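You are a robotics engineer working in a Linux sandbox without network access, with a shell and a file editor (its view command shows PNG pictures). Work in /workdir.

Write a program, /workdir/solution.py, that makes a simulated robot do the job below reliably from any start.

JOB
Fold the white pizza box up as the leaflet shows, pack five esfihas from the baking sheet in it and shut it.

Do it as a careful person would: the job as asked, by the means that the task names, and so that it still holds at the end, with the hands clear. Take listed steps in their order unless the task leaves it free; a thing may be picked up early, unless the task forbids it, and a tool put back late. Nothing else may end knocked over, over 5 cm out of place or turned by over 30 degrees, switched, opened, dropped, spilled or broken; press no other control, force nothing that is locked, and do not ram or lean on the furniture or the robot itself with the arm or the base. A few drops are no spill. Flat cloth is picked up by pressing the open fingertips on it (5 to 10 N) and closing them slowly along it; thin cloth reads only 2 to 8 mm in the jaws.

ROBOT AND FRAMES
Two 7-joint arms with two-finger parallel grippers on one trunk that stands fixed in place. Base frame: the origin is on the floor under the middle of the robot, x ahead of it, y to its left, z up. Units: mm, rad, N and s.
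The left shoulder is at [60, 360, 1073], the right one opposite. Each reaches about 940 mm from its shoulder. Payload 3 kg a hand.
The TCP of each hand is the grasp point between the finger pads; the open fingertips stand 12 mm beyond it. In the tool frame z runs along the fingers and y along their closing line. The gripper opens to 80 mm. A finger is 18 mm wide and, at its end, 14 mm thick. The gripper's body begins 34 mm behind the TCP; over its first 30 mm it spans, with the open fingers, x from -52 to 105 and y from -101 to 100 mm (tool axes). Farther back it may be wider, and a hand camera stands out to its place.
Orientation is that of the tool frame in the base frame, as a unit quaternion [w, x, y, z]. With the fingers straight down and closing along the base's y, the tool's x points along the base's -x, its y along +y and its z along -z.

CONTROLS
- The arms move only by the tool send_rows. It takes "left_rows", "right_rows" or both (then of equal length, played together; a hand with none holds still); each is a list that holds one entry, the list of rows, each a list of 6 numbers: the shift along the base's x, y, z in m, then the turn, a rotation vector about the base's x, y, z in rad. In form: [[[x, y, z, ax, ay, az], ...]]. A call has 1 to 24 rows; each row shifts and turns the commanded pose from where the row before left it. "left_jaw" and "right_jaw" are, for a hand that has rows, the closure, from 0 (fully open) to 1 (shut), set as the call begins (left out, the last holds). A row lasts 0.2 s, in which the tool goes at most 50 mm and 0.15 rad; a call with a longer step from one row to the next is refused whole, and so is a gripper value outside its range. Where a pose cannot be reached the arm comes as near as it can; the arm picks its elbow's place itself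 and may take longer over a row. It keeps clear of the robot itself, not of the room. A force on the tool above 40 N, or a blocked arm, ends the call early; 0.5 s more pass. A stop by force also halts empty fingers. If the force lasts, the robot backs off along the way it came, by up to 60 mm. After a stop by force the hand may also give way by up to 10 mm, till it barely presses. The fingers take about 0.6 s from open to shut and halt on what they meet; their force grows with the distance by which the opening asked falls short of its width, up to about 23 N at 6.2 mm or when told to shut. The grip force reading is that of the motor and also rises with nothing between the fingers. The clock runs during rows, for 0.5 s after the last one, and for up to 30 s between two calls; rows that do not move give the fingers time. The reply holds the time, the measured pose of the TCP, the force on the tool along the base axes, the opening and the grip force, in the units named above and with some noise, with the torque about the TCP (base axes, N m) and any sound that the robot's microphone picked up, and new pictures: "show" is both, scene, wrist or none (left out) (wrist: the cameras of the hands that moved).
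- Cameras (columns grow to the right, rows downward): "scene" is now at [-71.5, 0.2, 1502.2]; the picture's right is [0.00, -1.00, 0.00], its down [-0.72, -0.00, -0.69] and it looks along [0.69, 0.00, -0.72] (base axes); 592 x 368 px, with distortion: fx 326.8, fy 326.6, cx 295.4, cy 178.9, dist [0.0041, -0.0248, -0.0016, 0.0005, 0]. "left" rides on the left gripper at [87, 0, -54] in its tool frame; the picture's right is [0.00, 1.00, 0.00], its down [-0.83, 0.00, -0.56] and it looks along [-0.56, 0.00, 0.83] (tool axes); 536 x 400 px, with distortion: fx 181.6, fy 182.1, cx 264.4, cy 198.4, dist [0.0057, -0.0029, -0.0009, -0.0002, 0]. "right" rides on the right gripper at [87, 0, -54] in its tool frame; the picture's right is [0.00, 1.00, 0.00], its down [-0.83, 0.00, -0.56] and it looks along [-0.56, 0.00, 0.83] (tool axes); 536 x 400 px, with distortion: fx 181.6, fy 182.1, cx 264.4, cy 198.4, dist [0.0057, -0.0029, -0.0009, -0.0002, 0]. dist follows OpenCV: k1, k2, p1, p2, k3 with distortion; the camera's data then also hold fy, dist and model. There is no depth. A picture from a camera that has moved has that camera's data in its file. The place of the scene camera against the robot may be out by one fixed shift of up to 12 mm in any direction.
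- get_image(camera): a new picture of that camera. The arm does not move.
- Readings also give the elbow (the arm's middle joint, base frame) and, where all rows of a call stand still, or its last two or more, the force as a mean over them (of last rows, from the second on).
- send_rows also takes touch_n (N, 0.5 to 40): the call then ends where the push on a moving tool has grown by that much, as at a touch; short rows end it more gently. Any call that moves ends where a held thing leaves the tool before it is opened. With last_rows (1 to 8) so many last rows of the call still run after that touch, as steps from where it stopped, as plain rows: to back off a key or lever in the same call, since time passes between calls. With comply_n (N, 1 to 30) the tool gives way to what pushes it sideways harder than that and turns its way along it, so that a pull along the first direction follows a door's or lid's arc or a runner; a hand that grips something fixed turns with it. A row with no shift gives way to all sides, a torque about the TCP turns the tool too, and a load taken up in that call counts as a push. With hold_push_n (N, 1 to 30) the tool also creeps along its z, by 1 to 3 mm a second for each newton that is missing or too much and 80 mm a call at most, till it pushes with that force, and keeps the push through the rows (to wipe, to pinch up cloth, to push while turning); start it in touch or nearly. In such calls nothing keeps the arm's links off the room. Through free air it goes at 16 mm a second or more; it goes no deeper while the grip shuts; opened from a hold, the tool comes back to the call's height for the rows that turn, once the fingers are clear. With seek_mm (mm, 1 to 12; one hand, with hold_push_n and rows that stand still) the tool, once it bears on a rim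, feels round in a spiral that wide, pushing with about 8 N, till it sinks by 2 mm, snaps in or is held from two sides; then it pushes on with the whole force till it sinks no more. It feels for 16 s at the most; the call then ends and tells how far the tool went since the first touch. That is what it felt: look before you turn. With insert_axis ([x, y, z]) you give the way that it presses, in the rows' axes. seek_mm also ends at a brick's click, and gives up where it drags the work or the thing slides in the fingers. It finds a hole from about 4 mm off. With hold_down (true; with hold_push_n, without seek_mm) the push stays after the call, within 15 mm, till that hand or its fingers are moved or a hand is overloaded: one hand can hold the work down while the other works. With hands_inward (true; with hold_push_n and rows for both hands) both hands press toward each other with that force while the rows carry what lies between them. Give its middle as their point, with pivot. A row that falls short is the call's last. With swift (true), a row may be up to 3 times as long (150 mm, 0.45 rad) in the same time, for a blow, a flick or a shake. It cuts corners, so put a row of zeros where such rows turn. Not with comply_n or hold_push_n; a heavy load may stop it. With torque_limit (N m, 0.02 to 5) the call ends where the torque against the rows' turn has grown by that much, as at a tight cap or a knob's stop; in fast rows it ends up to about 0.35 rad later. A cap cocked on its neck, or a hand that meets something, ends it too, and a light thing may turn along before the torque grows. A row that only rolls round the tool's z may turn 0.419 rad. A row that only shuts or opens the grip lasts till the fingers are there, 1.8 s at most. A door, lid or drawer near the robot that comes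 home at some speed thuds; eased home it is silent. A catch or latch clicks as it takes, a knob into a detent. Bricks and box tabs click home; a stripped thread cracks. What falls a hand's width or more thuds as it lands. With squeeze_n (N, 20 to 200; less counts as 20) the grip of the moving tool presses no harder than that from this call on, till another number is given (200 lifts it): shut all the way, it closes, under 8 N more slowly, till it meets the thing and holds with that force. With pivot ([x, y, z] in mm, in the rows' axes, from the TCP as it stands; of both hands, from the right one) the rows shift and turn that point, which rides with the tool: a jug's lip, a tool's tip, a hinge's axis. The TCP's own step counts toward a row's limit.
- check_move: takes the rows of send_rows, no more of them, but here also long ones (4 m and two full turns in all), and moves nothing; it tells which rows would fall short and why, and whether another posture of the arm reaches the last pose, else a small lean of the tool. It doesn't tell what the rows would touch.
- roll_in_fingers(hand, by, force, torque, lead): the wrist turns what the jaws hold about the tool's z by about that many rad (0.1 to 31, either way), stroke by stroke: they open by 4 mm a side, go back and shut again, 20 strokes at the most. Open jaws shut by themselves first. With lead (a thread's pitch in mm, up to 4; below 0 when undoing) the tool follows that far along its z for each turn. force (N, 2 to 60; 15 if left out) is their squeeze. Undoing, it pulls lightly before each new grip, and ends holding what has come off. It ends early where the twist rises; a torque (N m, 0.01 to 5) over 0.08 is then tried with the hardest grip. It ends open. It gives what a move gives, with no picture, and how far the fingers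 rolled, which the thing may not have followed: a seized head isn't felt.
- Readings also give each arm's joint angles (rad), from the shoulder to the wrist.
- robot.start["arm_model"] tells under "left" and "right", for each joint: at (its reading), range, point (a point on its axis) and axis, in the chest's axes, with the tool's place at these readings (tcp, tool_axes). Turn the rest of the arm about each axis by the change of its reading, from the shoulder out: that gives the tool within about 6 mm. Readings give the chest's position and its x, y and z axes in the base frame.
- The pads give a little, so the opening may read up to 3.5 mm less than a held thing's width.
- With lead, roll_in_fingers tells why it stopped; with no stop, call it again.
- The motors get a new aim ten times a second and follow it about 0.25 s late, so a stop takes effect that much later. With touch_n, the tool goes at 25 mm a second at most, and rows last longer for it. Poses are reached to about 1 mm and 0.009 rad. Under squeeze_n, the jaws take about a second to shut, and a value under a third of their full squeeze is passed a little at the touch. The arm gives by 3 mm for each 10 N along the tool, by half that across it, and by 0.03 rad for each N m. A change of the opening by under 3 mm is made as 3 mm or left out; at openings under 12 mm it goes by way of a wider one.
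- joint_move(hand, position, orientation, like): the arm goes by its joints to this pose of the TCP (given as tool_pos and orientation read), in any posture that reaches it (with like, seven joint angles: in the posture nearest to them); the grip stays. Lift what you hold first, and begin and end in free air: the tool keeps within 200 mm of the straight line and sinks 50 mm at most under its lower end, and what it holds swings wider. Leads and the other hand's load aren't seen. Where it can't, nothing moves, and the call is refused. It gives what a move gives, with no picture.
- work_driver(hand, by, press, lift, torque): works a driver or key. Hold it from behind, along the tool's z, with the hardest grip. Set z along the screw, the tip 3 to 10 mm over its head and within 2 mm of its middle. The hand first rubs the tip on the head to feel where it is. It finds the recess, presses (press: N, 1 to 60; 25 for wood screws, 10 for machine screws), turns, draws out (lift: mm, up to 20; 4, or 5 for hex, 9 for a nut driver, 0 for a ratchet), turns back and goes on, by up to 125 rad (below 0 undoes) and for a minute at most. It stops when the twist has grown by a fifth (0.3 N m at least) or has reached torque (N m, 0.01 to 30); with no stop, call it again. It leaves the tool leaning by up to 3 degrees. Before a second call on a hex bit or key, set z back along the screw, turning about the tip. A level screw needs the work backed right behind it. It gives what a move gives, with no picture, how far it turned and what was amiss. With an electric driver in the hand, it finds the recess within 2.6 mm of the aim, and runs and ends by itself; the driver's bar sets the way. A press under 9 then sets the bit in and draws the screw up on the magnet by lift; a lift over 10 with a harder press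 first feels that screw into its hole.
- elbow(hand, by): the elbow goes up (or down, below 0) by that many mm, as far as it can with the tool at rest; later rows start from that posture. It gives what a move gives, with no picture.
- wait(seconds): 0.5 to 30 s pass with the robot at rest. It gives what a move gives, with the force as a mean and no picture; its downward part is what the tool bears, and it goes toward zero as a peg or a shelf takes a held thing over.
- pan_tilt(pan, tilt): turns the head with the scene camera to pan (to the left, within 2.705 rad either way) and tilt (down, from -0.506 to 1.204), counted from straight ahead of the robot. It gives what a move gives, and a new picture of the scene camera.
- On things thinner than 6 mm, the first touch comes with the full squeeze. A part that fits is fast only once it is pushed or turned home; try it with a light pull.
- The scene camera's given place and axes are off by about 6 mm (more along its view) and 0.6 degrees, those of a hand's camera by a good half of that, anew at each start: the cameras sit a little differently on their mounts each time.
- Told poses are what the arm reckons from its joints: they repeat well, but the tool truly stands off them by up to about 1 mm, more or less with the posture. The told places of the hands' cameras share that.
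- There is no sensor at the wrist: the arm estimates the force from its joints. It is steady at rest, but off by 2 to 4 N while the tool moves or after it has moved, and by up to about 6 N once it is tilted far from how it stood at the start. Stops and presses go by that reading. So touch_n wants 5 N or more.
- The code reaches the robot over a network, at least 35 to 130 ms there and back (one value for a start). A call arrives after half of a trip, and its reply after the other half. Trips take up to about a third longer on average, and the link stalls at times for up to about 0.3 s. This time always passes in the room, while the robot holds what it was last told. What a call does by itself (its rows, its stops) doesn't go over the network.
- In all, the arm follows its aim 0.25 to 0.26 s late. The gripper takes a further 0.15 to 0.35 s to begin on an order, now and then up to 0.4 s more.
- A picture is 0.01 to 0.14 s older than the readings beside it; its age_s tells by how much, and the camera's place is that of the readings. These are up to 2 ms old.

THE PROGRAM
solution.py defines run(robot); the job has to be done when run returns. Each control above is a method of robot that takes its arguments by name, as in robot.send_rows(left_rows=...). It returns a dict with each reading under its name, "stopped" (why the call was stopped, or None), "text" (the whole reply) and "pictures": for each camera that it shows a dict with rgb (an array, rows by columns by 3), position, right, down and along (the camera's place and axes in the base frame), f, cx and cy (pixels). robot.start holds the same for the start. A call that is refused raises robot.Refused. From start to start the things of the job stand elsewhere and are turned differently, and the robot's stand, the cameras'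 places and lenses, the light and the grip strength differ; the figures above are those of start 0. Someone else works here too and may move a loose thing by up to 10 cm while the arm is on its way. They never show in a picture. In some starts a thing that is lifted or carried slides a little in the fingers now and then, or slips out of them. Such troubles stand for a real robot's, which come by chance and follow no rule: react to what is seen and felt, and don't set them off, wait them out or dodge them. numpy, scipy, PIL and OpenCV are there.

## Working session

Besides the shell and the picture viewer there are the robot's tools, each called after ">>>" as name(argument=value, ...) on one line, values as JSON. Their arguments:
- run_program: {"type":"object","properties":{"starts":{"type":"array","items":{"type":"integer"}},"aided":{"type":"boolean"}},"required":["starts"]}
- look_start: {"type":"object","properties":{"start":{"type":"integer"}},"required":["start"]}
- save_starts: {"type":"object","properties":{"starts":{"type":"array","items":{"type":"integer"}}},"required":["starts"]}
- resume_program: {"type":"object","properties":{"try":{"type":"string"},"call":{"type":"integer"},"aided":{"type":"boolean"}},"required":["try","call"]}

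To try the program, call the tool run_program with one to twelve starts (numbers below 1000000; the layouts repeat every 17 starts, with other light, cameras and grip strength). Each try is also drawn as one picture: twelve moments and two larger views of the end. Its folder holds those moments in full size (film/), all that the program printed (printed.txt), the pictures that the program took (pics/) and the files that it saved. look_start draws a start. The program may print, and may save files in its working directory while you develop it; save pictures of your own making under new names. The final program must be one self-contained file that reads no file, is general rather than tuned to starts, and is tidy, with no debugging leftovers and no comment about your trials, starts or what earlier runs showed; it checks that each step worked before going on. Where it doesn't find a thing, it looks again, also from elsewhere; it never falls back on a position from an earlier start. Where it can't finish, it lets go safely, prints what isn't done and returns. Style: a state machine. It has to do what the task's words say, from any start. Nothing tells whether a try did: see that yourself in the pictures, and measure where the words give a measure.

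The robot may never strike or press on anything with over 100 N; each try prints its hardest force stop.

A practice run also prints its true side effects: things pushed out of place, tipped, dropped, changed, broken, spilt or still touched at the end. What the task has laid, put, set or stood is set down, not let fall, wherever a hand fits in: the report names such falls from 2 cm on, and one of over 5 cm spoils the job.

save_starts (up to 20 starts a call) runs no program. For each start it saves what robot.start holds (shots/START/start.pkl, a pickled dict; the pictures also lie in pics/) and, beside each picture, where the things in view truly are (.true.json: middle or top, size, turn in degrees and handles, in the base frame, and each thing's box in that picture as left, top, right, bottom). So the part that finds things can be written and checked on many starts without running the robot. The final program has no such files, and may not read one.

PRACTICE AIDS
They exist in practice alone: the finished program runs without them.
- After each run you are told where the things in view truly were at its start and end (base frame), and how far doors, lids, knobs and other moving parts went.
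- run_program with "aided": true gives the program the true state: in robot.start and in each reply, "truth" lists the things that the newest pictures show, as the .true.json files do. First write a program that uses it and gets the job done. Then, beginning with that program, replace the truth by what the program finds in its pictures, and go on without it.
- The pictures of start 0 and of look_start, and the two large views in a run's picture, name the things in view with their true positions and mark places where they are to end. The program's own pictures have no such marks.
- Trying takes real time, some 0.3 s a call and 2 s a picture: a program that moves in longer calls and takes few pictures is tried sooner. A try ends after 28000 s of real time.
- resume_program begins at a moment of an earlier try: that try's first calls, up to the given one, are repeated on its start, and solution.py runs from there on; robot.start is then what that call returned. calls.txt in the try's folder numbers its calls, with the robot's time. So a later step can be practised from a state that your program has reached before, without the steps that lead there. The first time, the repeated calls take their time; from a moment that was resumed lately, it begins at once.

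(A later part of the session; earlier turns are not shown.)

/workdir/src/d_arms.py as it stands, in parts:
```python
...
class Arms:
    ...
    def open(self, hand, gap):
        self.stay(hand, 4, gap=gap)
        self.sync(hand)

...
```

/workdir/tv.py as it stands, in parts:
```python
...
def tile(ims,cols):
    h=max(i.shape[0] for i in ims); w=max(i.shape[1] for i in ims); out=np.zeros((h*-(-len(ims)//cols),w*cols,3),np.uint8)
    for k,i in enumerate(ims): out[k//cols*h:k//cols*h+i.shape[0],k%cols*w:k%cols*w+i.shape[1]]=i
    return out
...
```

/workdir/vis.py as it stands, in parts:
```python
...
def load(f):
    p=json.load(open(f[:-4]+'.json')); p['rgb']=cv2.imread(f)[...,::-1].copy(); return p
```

```bash
cd /workdir; cat dry.py | head -60; cat t6.py t7.py
```

```text
 pads are only first ~18mm of finger.
# offline dry run: reach margins (mm) of every commanded pose, per call site
import sys,json,pickle
exec(''.join(open(f'/workdir/src/{n}.py').read() for n in('a_geom','b_model','c_vision','d_arms','e_job')))
import ik as IK
np.set_printoptions(precision=0,suppress=True,linewidth=200)
LAY={0:(458,637,195,-17,661,-145,135),1:(408,642,258,-32,584,-151,-135),2:(458,666,277,-21,661,-194,128),3:(408,639,300,-15,605,-23,107),4:(408,574,327,-32,598,-107,-82),5:(458,672,242,-11,638,-118,139),6:(458,612,224,-18,618,-240,-77),7:(458,628,279,29,710,-140,0),8:(458,708,203,-5,604,-148,-156),9:(408,606,286,-12,619,-143,-104),10:(458,656,206,-1,674,-158,-166),11:(458,641,198,-13,638,-160,104),12:(458,641,264,2,645,-153,-104),13:(408,590,247,-6,638,-156,5),14:(458,628,175,-18,648,-214,108),15:(408,657,292,8,570,-150,0),16:(408,643,248,-27,613,-169,147)}
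def margin(h,f):
    d=f.world((0,0,-207))-SHOULDER[h]; a=d@f.axes[:,2]; r=np.sqrt(max(d@d-a*a,0)); return 717-np.hypot(r-88,a)
def dry(n,full=False):
    e,bx,by,byaw,sx,sy,syaw=LAY[n]; rec={}; Q={}
    s=pickle.load(open(f'/workdir/shots/{n}/start.pkl','rb'))
    T=[t for c in('scene','left','right') for t in json.load(open(f'/workdir/shots/{n}/pics/000_{c}.true.json'))['things']]
    E=[vec(*p,744) for p in {tuple(t['centre'][:2]) for t in T if t['name']=='esfiha'}]
    class R: start=s; Refused=KeyError
    job=Job(R); A=job.arms; inside=[]
    def move(ways,gaps=None,**o):
        fr=sys._getframe(); st=[]
        while fr:
            if fr.f_locals.get('self') is job and fr.f_code.co_name!='run': st.append('%s:%d'%(fr.f_code.co_name,fr.f_lineno-OFF))
            fr=fr.f_back
        for h,ps in ways.items():
            for p in ps:
                k=(st[-1]+('>'+st[0] if len(st)>1 else ''),h[0]); m=margin(h,p)
                if full and m>0:
                    er,Q[h]=IK.ik(h,p.origin,p.axes,Q.get(h))
                    if er>3: er,Q[h]=IK.ik(h,p.origin,p.axes)
                    if er>3: m=-1000-er
                rec[k]=min(rec.get(k,999),m)
            A.aim[h]=ps[-1]
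        return 'touch_n' not in o
    A.unwind=lambda *a:None; A.move=move; A.pose=lambda h:A.aim[h]; A.send=lambda *a:True; A.gap=lambda h:9.4; A.squeeze=lambda h:4; A.views=lambda *a:[]
    job.look=lambda *a,**k:0; job.require=job.check_grip=lambda *a:None
    job.edge=Frame.level(e,220,740,0); job.sheet=Frame.level(sx,sy,740,syaw); job.box.update(x=bx,y=by,yaw=byaw)
    def cal(): job.calibrated=True; job.table=job.box['z']=740; return 'overhang'
    job.calibrate=cal
    job.look_in_box=lambda:list(inside); job.look_at_sheet=lambda:([],list(E)); globals()['find_sheet']=lambda *a:job.sheet
    def pick(m,o):
        h=job.grip_heading(m,o); A.travel({RIGHT:job.over(m,h,75)},830); A.go(RIGHT,job.over(m,h,0)); E[:]=[p for p in E if p is not m]; return m,h
    job.pick_esfiha=pick; carry=job.carry_esfiha
    def carry2(m,h,spot,o): carry(m,h,spot,o); inside.append(spot)
    job.carry_esfiha=carry2; st='overhang'; places=[]
    while st!='done':
        st=getattr(job,st)()
        if st in('near_side','far_ears','wings','shut_lid'): places.append(vec(job.box['x'],job.box['y'],job.box['yaw']))
    return rec,places
OFF=sum(len(open(f'/workdir/src/{n}.py').readlines()) for n in('a_geom','b_model','c_vision','d_arms'))
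if __name__=='__main__':
    full='full' in sys.argv; ns=[int(a) for a in sys.argv[1:] if a.isdigit()] or LAY; W={}
    for n in ns:
        rec,pl=dry(n,full); print(n,*pl)
        for k,m in rec.items():
            if m<12: W.setdefault(k,[]).append('%d:%d'%(n,m))
    for k,v in W.items(): print(*k,*v)
# merit curves of scanned creases
from tv import *
from multiprocessing import Pool
def one(f):
    d=look(f)
    if d['tag']=='cal' or not d['tag'] or 'box' not in d['T']: return
    V=[v for v in d['V'] if v.name!='scene']; T=truth_state(d); pr=dict(d['prior']); locked=d['extra'].get('locked',[])
    for n in('near wing','far wing'):
        if pr[n]>3 and n not in d['tag']: pr[n]=92 if T[n]>80 else 57
    doubts={**{n:6 for n in CREASES if pr[n]>3 and n not in locked},**d['extra'].get('doubts',PLACE)}
    b=search_box(pr,V,16,5,doubts); A=np.arange(0,125,4); out=dict(f=f,T=T,pr=pr,b=b,fresh=d['fresh'],agr=agreement(b,V),c={})
    for n in d['tag']: out['c'][n]=(merit(b,V),np.array([merit({**b,n:a},V) for a in A]))
    return out
if __name__=='__main__':
    R=[r for r in Pool(2).map(one,sys.argv[2:],1) if r]; pickle.dump(R,open(sys.argv[1],'wb'))
from tv import *
R=pickle.load(open(sys.argv[1],'rb')); A=np.arange(0,125,4); by={}
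for r in R:
    for n,(m0,m) in r['c'].items():
        t=r['T'][n]
        if n=='back wall' and t>85: t=31
        near=np.abs(A-t)<=10; far=(np.abs(A-t)>14)&(A<=100)
        by.setdefault(n,[]).append('%s:%.0f>%.0f(%+.0f%s)'%(r['f'][15:17]+'/'+r['f'][-7:-4],t,r['b'][n],max(m[near].max(),m0 if abs(r['b'][n]-t)<=10 else -99)-m[far].max(),'' if m[near].max()>m[far].max() else '@%d'%A[far][m[far].argmax()]))
for n,v in by.items(): print(n,*v)
E=np.array([[*Frame.level(r['T']['x'],r['T']['y'],0,r['T']['yaw']).local((r['b']['x'],r['b']['y'],0))[:2],r['b']['yaw']-r['T']['yaw'],r['agr']] for r in R if 'box' in r['fresh']]); L=np.array([r['pr']['inner wall']>90 for r in R if 'box' in r['fresh']])
print(E[~L].mean(0),E[~L].std(0),E[L].mean(0),E[L].std(0))
```

```bash
cd /workdir; cp -r src src_ctx9; ls runs | tail -12; for r in runs/075*; do echo $r; grep -E "heard" $r/log.txt | cut -c1-170; grep -E "left the tool|left the" $r/log.txt | cut -c1-260; done; ls runs/075*102* | head -8; head -c 600 runs/075*102*/calls.txt
```

```text
073_start1
073_start3
074_start13
074_start8
075_start102
075_start103
075_start105
075_start106
075_start107
075_start109
075_start110
075_start115
runs/075_start102
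  146 lock_tabs:1408 R[-55 -98  14] F[ 0  0 -1] g9.2/32 |  heard: click, click  
  315 carry_esfiha:1609 R[ 119 -292   33] F[ 1 -1  0] g49.0/0 |  stopped in row 5 (right hand): the held thing left the tool; the commanded pose is now the measured one 
SETBACK pack stopped in row 5 (right hand): the held thing left the tool; the commanded pose is now the measured one JL [-0.   0.  -0.1  2.1  0.2  1.1 -1.3] JR [ 0.4  0.7 -0.1  1.8  0.1  0.7  0.1]
runs/075_start103
  234 lock_tabs:1405 R[-56 -98  13] F[ 0 -2  2] g11.0/28 | WT=80 IW=100 heard: click, click  
runs/075_start105
runs/075_start106
  126 lock_tabs:1408 R[-54 -98  13] F[4 1 2] g9.2/23 |  heard: click, click  
runs/075_start107
runs/075_start109
  169 lock_tabs:1405 R[ -56 -100   13] F[ 0 -4 -1] g10.8/34 | WT=80 IW=101 heard: click, click  
  110 lock_tabs:1400 R[-55 -89  12] F[1 0 0] g28.3/3 | IW=54 stopped in row 1 (right hand): the held thing left the tool; the commanded pose is now the measured one 
SETBACK lock_tabs stopped in row 1 (right hand): the held thing left the tool; the commanded pose is now the measured one JL [-0.3  0.6  0.2  2.2 -0.3  0.4 -0.6] JR [ 0.9  1.1 -0.1  1.2 -0.   0.9  0.1]
  138 lock_tabs:1400 R[-56 -91  11] F[1 0 0] g28.6/4 | NFE=92 IW=55 stopped in row 1 (right hand): the held thing left the tool; the commanded pose is now the measured one 
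SETBACK lock_tabs stopped in row 1 (right hand): the held thing left the tool; the commanded pose is now the measured one JL [-0.3  0.6  0.2  2.2 -0.3  0.4 -0.6] JR [ 0.9  1.1 -0.2  1.2  0.1  0.9  0. ]
  311 pick_esfiha:1593 R[  99 -258    7] F[-1  1 -1] g47.8/28 |  stopped in row 5 (right hand): the held thing left the tool; the commanded pose is now the measured one 
runs/075_start110
  171 lock_tabs:1408 R[-55 -97  12] F[3 0 1] g9.3/20 | WT=79 IW=101 heard: click, click  
  312 carry_esfiha:1609 R[-45  46  51] F[ 1 -1 -2] g48.6/0 |  stopped in row 17 (right hand): the held thing left the tool; the commanded pose is now the measured one 
SETBACK pack stopped in row 17 (right hand): the held thing left the tool; the commanded pose is now the measured one JL [-0.2  0.   0.   2.1  0.2  1.1 -1.3] JR [ 0.9  0.9 -0.1  1.4  0.1  0.8  0.1]
runs/075_start115
  113 lock_tabs:1405 R[-56 -99  14] F[ 0 -4  0] g10.9/32 | WT=79 IW=101 box 543 222 742 y45 t0 heard: click, click  
  241 pick_esfiha:1593 R[ 152 -261    7] F[1 0 0] g48.0/27 |  stopped in row 4 (right hand): the held thing left the tool; the commanded pose is now the measured one 
calls.txt
film
film.png
log.txt
look_007.pkl
look_017.pkl
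look_021.pkl
look_024.pkl
1 1.9 s send_rows
2 1.9 s get_image
3 2.2 s get_image
4 2.4 s get_image
5 26.2 s send_rows
6 26.3 s get_image
7 26.5 s get_image
8 32.0 s send_rows
9 34.2 s send_rows
10 35.6 s send_rows
11 36.4 s send_rows
12 37.2 s send_rows
13 42.6 s send_rows
14 43.9 s send_rows
15 45.9 s send_rows
16 46.0 s get_image
17 46.2 s get_image
18 55.8 s send_rows
19 56.8 s send_rows
20 56.9 s get_image
21 57.0 s get_image
22 65.0 s send_rows
23 65.0 s get_image
24 65.2 s get_image
25 69.8 s get_image
26 86.7 s send_rows
27 86.8 s get_image
28 87.0 s get_image
29 92.3 s send_rows
30 94.4 s send_rows
31 95.8 s sen
```

```bash
cd /workdir; grep -B4 -A5 "311 pick_esfiha" runs/075_start109/log.txt | cut -c1-150; grep -B4 -A5 "241 pick_esfiha" runs/075_start115/log.txt | cut -c1-150; grep -h PICK runs/075*/log.txt | cut -c1-140
```

```text
  305 look_at_sheet:1631 R[  84 -263  209] F[-1 -1  0] g79.9/0 |   
  307 pick_esfiha:1583 R[  96 -259   81] F[ 0  0 -1] g79.9/0 |   
  309 pick_esfiha:1590 R[ 100 -258   52] F[ 0 -1 -2] g61.0/0 |   
  310 pick_esfiha:1591 R[ 100 -259    7] F[-1  1 -1] g61.0/0 |   
  311 pick_esfiha:1593 R[  99 -258    7] F[-1  1 -1] g47.8/28 |  stopped in row 5 (right hand): the held thing left the tool; the commanded pose is no
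PICK [662.3 -92.3 744. ] 210 rough err [-2.9  0. ] err [-0.7  0.7 -0. ] squeeze 27.6
  312 carry_esfiha:1609 R[ 0  2 51] F[ 0  0 -1] g47.8/28 |   
  313 carry_esfiha:1613 R[-1  2  6] F[1 0 2] g47.8/28 |   
  314 carry_esfiha:1614 R[-1  2  5] F[0 0 0] g57.8/0 |   
  315 carry_esfiha:1615 R[ 0  1 75] F[-2  0 -2] g57.8/0 |   
  235 look_at_sheet:1631 R[  99 -308  208] F[0 1 0] g79.5/0 |   
  237 pick_esfiha:1583 R[ 148 -263   81] F[ 1 -1 -1] g79.5/0 |   
  239 pick_esfiha:1590 R[ 152 -261   52] F[0 0 2] g60.4/0 |   
  240 pick_esfiha:1591 R[ 152 -260    7] F[0 0 2] g60.4/0 |   
  241 pick_esfiha:1593 R[ 152 -261    7] F[1 0 0] g48.0/27 |  stopped in row 4 (right hand): the held thing left the tool; the commanded pose is now t
PICK [ 675.4 -109.1  744.2] 190 rough err [-3. -2.] err [-0.6 -0.1  0.2] squeeze 27.2
  242 carry_esfiha:1609 R[-43  46  51] F[0 1 0] g47.9/27 |   
  243 carry_esfiha:1613 R[-43  46   6] F[ 1 -1  2] g47.9/27 |   
  244 carry_esfiha:1614 R[-43  46   6] F[ 1 -2  1] g57.8/0 |   
  245 carry_esfiha:1615 R[-44  46  75] F[1 0 0] g57.8/0 |   
PICK [661.9 -84.8 743.8] 170 rough err [-1. -3.] err [-0.1 -0.8 -0.2] squeeze 6.3
PICK [ 748.7 -116.6  743.8] 190 rough err [-1.  0.] err [-0.3  0.4 -0.2] squeeze 5.7
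PICK [ 601.2 -145.4  743.8] 170 rough err [-0. -2.] err [ 0.2 -0.4 -0.2] squeeze 5.2
PICK [ 691.2 -174.9  743.8] 170 rough err [-2.  1.] err [ 1.2  0.1 -0.2] squeeze 3.7
PICK [ 690.4 -178.5  743.8] 180 rough err [-5.  1.] err [ 0.4 -0.5 -0.2] squeeze 6.0
PICK [ 633.  -232.4  743.8] 170 rough err [2. 1.] err [ 1.  -0.4 -0.2] squeeze 7.2
PICK [670.9 -11.1 744. ] 210 rough err [-2.9  0. ] err [-1.1  0.9 -0. ] squeeze 7.7
PICK [751.1 -58.5 744. ] 190 rough err [-0.9 -1. ] err [ 0.1  0.5 -0. ] squeeze 7.7
PICK [662.3 -92.3 744. ] 210 rough err [-2.9  0. ] err [-0.7  0.7 -0. ] squeeze 27.6
PICK [ 742.  -143.9  744. ] 190 rough err [-0.9  1. ] err [ 0.   1.1 -0. ] squeeze 4.4
PICK [ 653.3 -174.4  744. ] 220 rough err [0.1 4. ] err [-0.7  0.6 -0. ] squeeze 7.3
PICK [609.4 -57.8 743.6] 250 rough err [-4.1  0. ] err [-0.6 -0.8 -0.4] squeeze 4.1
PICK [ 547.4 -128.   743.6] 210 rough err [ 3.9 -3. ] err [-0.6 -2.  -0.4] squeeze 5.4
PICK [525.8 159.9 742.3] 225.4616518685404 rough err [ 0.3 -1.5] err [ 0.8 -0.1 -0.7] squeeze 5.2
PICK [ 642.3 -132.2  743.6] 210 rough err [-0.1 -1. ] err [ 0.3 -1.2 -0.4] squeeze 4.8
PICK [ 582.1 -206.2  743.6] 210 rough err [-1.1  1. ] err [-0.9 -1.2 -0.4] squeeze 4.3
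PICK [ 676.4 -206.5  743.6] 170 rough err [-1.1  1. ] err [ 0.4 -1.5 -0.4] squeeze 3.8
PICK [588.3 -79.4 744.2] 240 rough err [-0.  1.] err [-0.7 -0.4  0.2] squeeze 5.0
PICK [ 675.4 -109.1  744.2] 190 rough err [-3. -2.] err [-0.6 -0.1  0.2] squeeze 27.2
PICK [ 595.2 -160.9  744.2] 210 rough err [ 2. -2.] err [-0.8 -0.9  0.2] squeeze 5.7
PICK [ 684.  -194.4  744.2] 180 rough err [-2.  3.] err [0.  0.6 0.2] squeeze 3.4
PICK [ 603.2 -243.4  744.2] 230 rough err [-0.  5.] err [-0.8 -1.4  0.2] squeeze 5.3
```

```bash
cd /workdir; python3 - <<'P'
import pickle,glob
for r in ('109','115'):
    f=sorted(glob.glob(f'runs/075_start{r}/look_*.pkl'))[-1]; d=pickle.load(open(f,'rb'))
    for e in d['E']: print(e)
    print([k for k in d['T']])
P
cat runs/075_start109/printed.txt | tail -20; ls runs/075_start109 | grep -v -E "look_|state_"
```

```text
{'name': 'esfiha', 'centre': [611.0, 208.0, 752.0], 'size': [52.0, 51.0, 18.0], 'yaw': -72.0, 'tilt': 0, 'foot_top_z': [743.0, 761.0]}
{'name': 'esfiha', 'centre': [522.0, 209.0, 752.0], 'size': [52.0, 51.0, 18.0], 'yaw': -122.0, 'tilt': 0, 'foot_top_z': [743.0, 761.0]}
{'name': 'esfiha', 'centre': [565.0, 163.0, 752.0], 'size': [52.0, 51.0, 18.0], 'yaw': -167.0, 'tilt': 0, 'foot_top_z': [743.0, 761.0]}
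{'name': 'esfiha', 'centre': [610.0, 119.0, 752.0], 'size': [52.0, 51.0, 18.0], 'yaw': -157.0, 'tilt': 0, 'foot_top_z': [743.0, 761.0]}
{'name': 'esfiha', 'centre': [523.0, 121.0, 752.0], 'size': [52.0, 51.0, 18.0], 'yaw': -17.0, 'tilt': 0, 'foot_top_z': [743.0, 761.0]}
['box', 'esfiha', 'inside', 'baking sheet', 'near side', 'front wall', 'wall top', 'near front ear', 'back wall', 'far side', 'inner wall', 'near back ear', 'far back ear', 'lid', 'near wing', 'flap', 'far front ear', 'far wing', 'leaflet']
{'name': 'esfiha', 'centre': [567.0, 191.0, 752.0], 'size': [52.0, 51.0, 18.0], 'yaw': -89.0, 'tilt': 0, 'foot_top_z': [743.0, 761.0]}
{'name': 'esfiha', 'centre': [478.0, 189.0, 752.0], 'size': [52.0, 51.0, 18.0], 'yaw': -109.0, 'tilt': 0, 'foot_top_z': [743.0, 761.0]}
{'name': 'esfiha', 'centre': [521.0, 146.0, 752.0], 'size': [52.0, 51.0, 18.0], 'yaw': -154.0, 'tilt': 0, 'foot_top_z': [743.0, 761.0]}
{'name': 'esfiha', 'centre': [567.0, 101.0, 752.0], 'size': [52.0, 51.0, 18.0], 'yaw': -134.0, 'tilt': 0, 'foot_top_z': [743.0, 761.0]}
{'name': 'esfiha', 'centre': [480.0, 101.0, 752.0], 'size': [52.0, 51.0, 18.0], 'yaw': -14.0, 'tilt': 0, 'foot_top_z': [743.0, 761.0]}
['box', 'esfiha', 'inside', 'far side', 'front wall', 'back wall', 'wall top', 'far front ear', 'near side', 'far back ear', 'inner wall', 'near front ear', 'baking sheet', 'near back ear', 'lid', 'near wing', 'far wing', 'flap', 'leaflet']
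lock_tabs: stopped in row 1 (right hand): the held thing left the tool; the commanded pose is now the measured one
lock_tabs: stopped in row 1 (right hand): the held thing left the tool; the commanded pose is now the measured one
shut_lid: stopped in row 3 (left hand): the force on the tool passed its limit at 40 N (the readings are from after the stop); the commanded pose is now the measured one
calls.txt
film
film.png
log.txt
pics
printed.txt
solution.py
```

```bash
cd /workdir; cat xp.sh; ls tmp/*.py; cat tmp/x3.py 2>/dev/null | head -40
```

```text
#!/bin/bash
# experiment build: ./xp.sh file.py  (parts a-e + harness + experiment's run)
cd /workdir; cat src/[a-e]_*.py src/z_dev.py > solution.py; echo "STOP='-'; RESUME=None" >> solution.py; cat $1 >> solution.py; python3 -c "import ast;ast.parse(open('/workdir/solution.py').read())" && wc -l solution.py
tmp/e_rock.py
tmp/lay.py
tmp/o.py
tmp/p1.py
tmp/t.py
tmp/tc.py
tmp/top.py
tmp/tw.py
tmp/w.py
tmp/x1.py
tmp/x2.py
tmp/x3.py
def run(robot):
    spy=Spy(robot); job=spy.job=Job(spy); arms=job.arms
    es=[t for t in robot.start['truth'] if t['name']=='esfiha']
    def now(c):
        spy.wait(seconds=0.5); e=min(spy.E,key=lambda q:np.linalg.norm(q['centre']-c)); return np.rint(e['centre']-c),e['size'],e['tilt']
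    plans=[(52,),(51,),(50,),(48.5,),(0,)]
    for t,plan in zip(es,plans):
        c=vec(*t['centre']); m=vec(c[0],c[1],744)
        arms.travel({RIGHT:job.over(m,180,75)},830,{RIGHT:62}); arms.views(RIGHT)
        arms.go(RIGHT,job.over(m,180,0),step=20); o=[]
        try:
            for g in plan:
                for i in range(3):
                    arms.stay(RIGHT,3,gap=g if i==0 else None,**({'squeeze_n':60} if g==0 else {})); o.append('%.1f/%.1f'%(arms.gap(RIGHT),arms.squeeze(RIGHT)))
            arms.go(RIGHT,job.over(m,180,12),step=10); o.append('up %.1f/%.1f'%(arms.gap(RIGHT),arms.squeeze(RIGHT))); o.append(now(c))
            arms.go(RIGHT,job.over(m,180,0),step=10)
        except Setback as e: o.append(str(e)[:70]+' %.1f/%.1f'%(arms.gap(RIGHT),arms.squeeze(RIGHT)))
        arms.open(RIGHT,62); arms.withdraw(RIGHT,70); print(plan,*o,now(c))
```

```bash
cd /workdir; cat runs/074_start13/printed.txt runs/074_start8/printed.txt | cut -c1-260
```

```text
(52,) 51.9/0.1 51.9/0.1 51.9/0.1 up 51.9/0.1 (array([0., 0., 0.]), [52.0, 51.0, 18.0], 0) (array([0., 0., 0.]), [52.0, 51.0, 18.0], 0)
(51,) 51.5/1.6 51.5/1.3 51.5/0.8 up 51.5/1.0 (array([0., 0., 9.]), [52.0, 51.0, 18.0], 1) (array([-1., -5.,  0.]), [52.0, 51.0, 18.0], 0)
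(50,) 48.4/22.5 48.4/22.3 48.4/22.7 up 48.0/22.5 (array([0., 0., 9.]), [52.0, 51.0, 18.0], 1) (array([1., 0., 0.]), [52.0, 51.0, 18.0], 0)
(48.5,) 50.3/6.9 50.3/7.2 50.3/7.1 up 50.3/6.6 (array([ 2.,  1., 12.]), [52.0, 51.0, 18.0], 0) (array([2., 1., 0.]), [52.0, 51.0, 18.0], 0)
(0,) 48.4/27.2 48.4/27.9 48.4/27.1 up 48.4/27.4 (array([ 2.,  0., 11.]), [52.0, 51.0, 18.0], 0) (array([2., 0., 0.]), [52.0, 51.0, 18.0], 0)
(52,) 52.1/0.0 52.1/0.1 52.1/0.0 up 52.1/0.0 (array([0., 0., 0.]), [52.0, 51.0, 18.0], 0) (array([0., 0., 0.]), [52.0, 51.0, 18.0], 0)
Traceback (most recent call last):
  File "solution.py", line 1751, in run
    arms.go(RIGHT,job.over(m,180,0),step=20); o=[]
    ~~~~~~~^^^^^^^^^^^^^^^^^^^^^^^^^^^^^^^^^
  File "solution.py", line 693, in go
    return self.move({hand: poses}, {hand: gap}, **options)
           ~~~~~~~~~^^^^^^^^^^^^^^^^^^^^^^^^^^^^^^^^^^^^^^^
  File "solution.py", line 682, in move
    if not self.send({hand: rows[hand][first:first + 24] for hand in rows}, gaps or {}, options):
           ~~~~~~~~~^^^^^^^^^^^^^^^^^^^^^^^^^^^^^^^^^^^^^^^^^^^^^^^^^^^^^^^^^^^^^^^^^^^^^^^^^^^^
  File "solution.py", line 665, in send
    raise Setback(reply['stopped'])
<run_path>.Setback: stopped in row 4 (right hand): the force on the tool passed its limit at 40 N (the readings are from after the stop); the commanded pose is now the measured one
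```

```bash
cd /workdir; ls runs/075_start103/pics | head -30; grep -n -E "STATE|towel" runs/075_start103/log.txt | head -30 | cut -c1-170; python3 - <<'P'
import cv2,glob,numpy as np
fs=sorted(glob.glob('/workdir/runs/075_start103/pics/*left*.png'))[:12]
print(fs)
P
```

```text
000_left.json
000_left.png
000_right.json
000_right.png
000_scene.json
000_scene.png
002_scene.json
002_scene.png
003_left.json
003_left.png
004_right.json
004_right.png
007_left.json
007_left.png
008_right.json
008_right.png
060_left.json
060_left.png
061_right.json
061_right.png
062_scene.json
062_scene.png
065_left.json
065_left.png
066_right.json
066_right.png
082_left.json
082_left.png
083_right.json
083_right.png
1:STATE survey at call 0 t=0 table 740.0 edge None sheet None clock 18:21
3:STATE overhang at call 4 t=2 table 740.0 edge [402.9  -0. ] sheet [ 573.9 -145.5   45. ] clock 19:03
37:STATE regroup at call 37 t=160 table 740.0 edge [402.9  -0. ] sheet [ 573.9 -145.5   45. ] clock 31:21
40:STATE overhang at call 41 t=163 table 740.0 edge [402.9  -0. ] sheet [ 573.9 -145.5   45. ] clock 31:43
54:STATE calibrate at call 55 t=207 table 740.2 edge [402.9  -0. ] sheet [ 573.9 -145.5   45. ] clock 33:57
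64:STATE overhang at call 66 t=226 table 740.2 edge [409.1   0. ] sheet [ 581.6 -145.5   44.2] clock 34:57
65:STATE tidy_towel at call 66 t=226 table 740.2 edge [409.1   0. ] sheet [ 581.6 -145.5   44.2] clock 34:57
67:  71 tidy_towel:1170 L[192 160 146] F[-1 -1  1] g69.9/0 |   
68:  72 tidy_towel:1170 L[198 164  94] F[1 0 0] g69.9/0 |   
69:  73 tidy_towel:1171 L[197 164  13] F[ 1 -2  1] g69.9/0 |   
70:  74 tidy_towel:1172 L[197 163  14] F[ 2 -3  3] g4.4/10 |   
71:  75 tidy_towel:1173 L[388  60  18] F[0 0 2] g3.8/9 | box 633 201 743 y-24 t1  
72:  76 tidy_towel:1174 L[388  60  18] F[0 0 1] g70.1/0 |   
73:  77 tidy_towel:1175 L[367  61 117] F[ 1  0 -1] g70.1/0 |   
76:  83 tidy_towel:1170 L[356  46 146] F[ 2 -3  2] g69.9/0 |   
77:  84 tidy_towel:1170 L[370  44  94] F[ 0 -1  1] g69.9/0 |   
78:  85 tidy_towel:1171 L[370  45  14] F[ 0 -1  1] g69.9/0 |   
79:  86 tidy_towel:1172 L[370  45  14] F[1 0 4] g5.1/29 | box 633 197 743 y-25 t1  
80:  87 tidy_towel:1173 L[388  60  18] F[-1  0  2] g5.1/29 | box 646 198 743 y-25 t1  
81:  88 tidy_towel:1174 L[388  60  18] F[-1 -1  2] g69.5/0 |   
82:  89 tidy_towel:1175 L[368  60 118] F[ 2 -1  1] g69.5/0 |   
85:STATE calibrate at call 94 t=304 table 740.2 edge [409.1   0. ] sheet [ 581.6 -145.5   44.2] clock 38:26
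90:STATE overhang at call 98 t=309 table 740.2 edge [409.1   0. ] sheet [ 581.6 -145.5   44.2] clock 38:42
101:STATE calibrate at call 109 t=339 table 740.4 edge [409.1   0. ] sheet [ 581.6 -145.5   44.2] clock 40:47
105:STATE overhang at call 112 t=342 table 740.4 edge [409.1   0. ] sheet [ 581.6 -145.5   44.2] clock 40:58
115:STATE calibrate at call 122 t=363 table 740.4 edge [409.1   0. ] sheet [ 581.6 -145.5   44.2] clock 42:06
119:STATE overhang at call 125 t=367 table 740.4 edge [409.1   0. ] sheet [ 581.6 -145.5   44.2] clock 42:18
120:STATE near_side at call 125 t=367 table 740.4 edge [409.1   0. ] sheet [ 581.6 -145.5   44.2] clock 42:18
128:STATE far_side at call 133 t=389 table 740.4 edge [409.1   0. ] sheet [ 581.6 -145.5   44.2] clock 44:00
143:STATE far_ears at call 147 t=419 table 740.4 edge [409.1   0. ] sheet [ 581.6 -145.5   44.2] clock 48:00
['/workdir/runs/075_start103/pics/000_left.png', '/workdir/runs/075_start103/pics/003_left.png', '/workdir/runs/075_start103/pics/007_left.png', '/workdir/runs/075_start103/pics/060_left.png', '/workdir/runs/075_start103/pics/065_left.png', '/workdir/runs/075_start103/pics/082_left.png', '/workdir/runs/075_start103/pics/086_left.png', '/workdir/runs/075_start103/pics/090_left.png', '/workdir/runs/075_start103/pics/096_left.png', '/workdir/runs/075_start103/pics/110_left.png', '/workdir/runs/075_start103/pics/123_left.png', '/workdir/runs/075_start103/pics/126_left.png']
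```

```bash
cd /workdir; python3 - <<'P'
from tv import *
p='/workdir/runs/075_start103/pics/'
ims=[cv2.imread(p+f) for f in ('003_left.png','060_left.png','082_left.png','090_left.png','110_left.png','123_left.png')]
cv2.imwrite('tmp/m.png',tile(ims,3))
P
```

```text
(no output)
```

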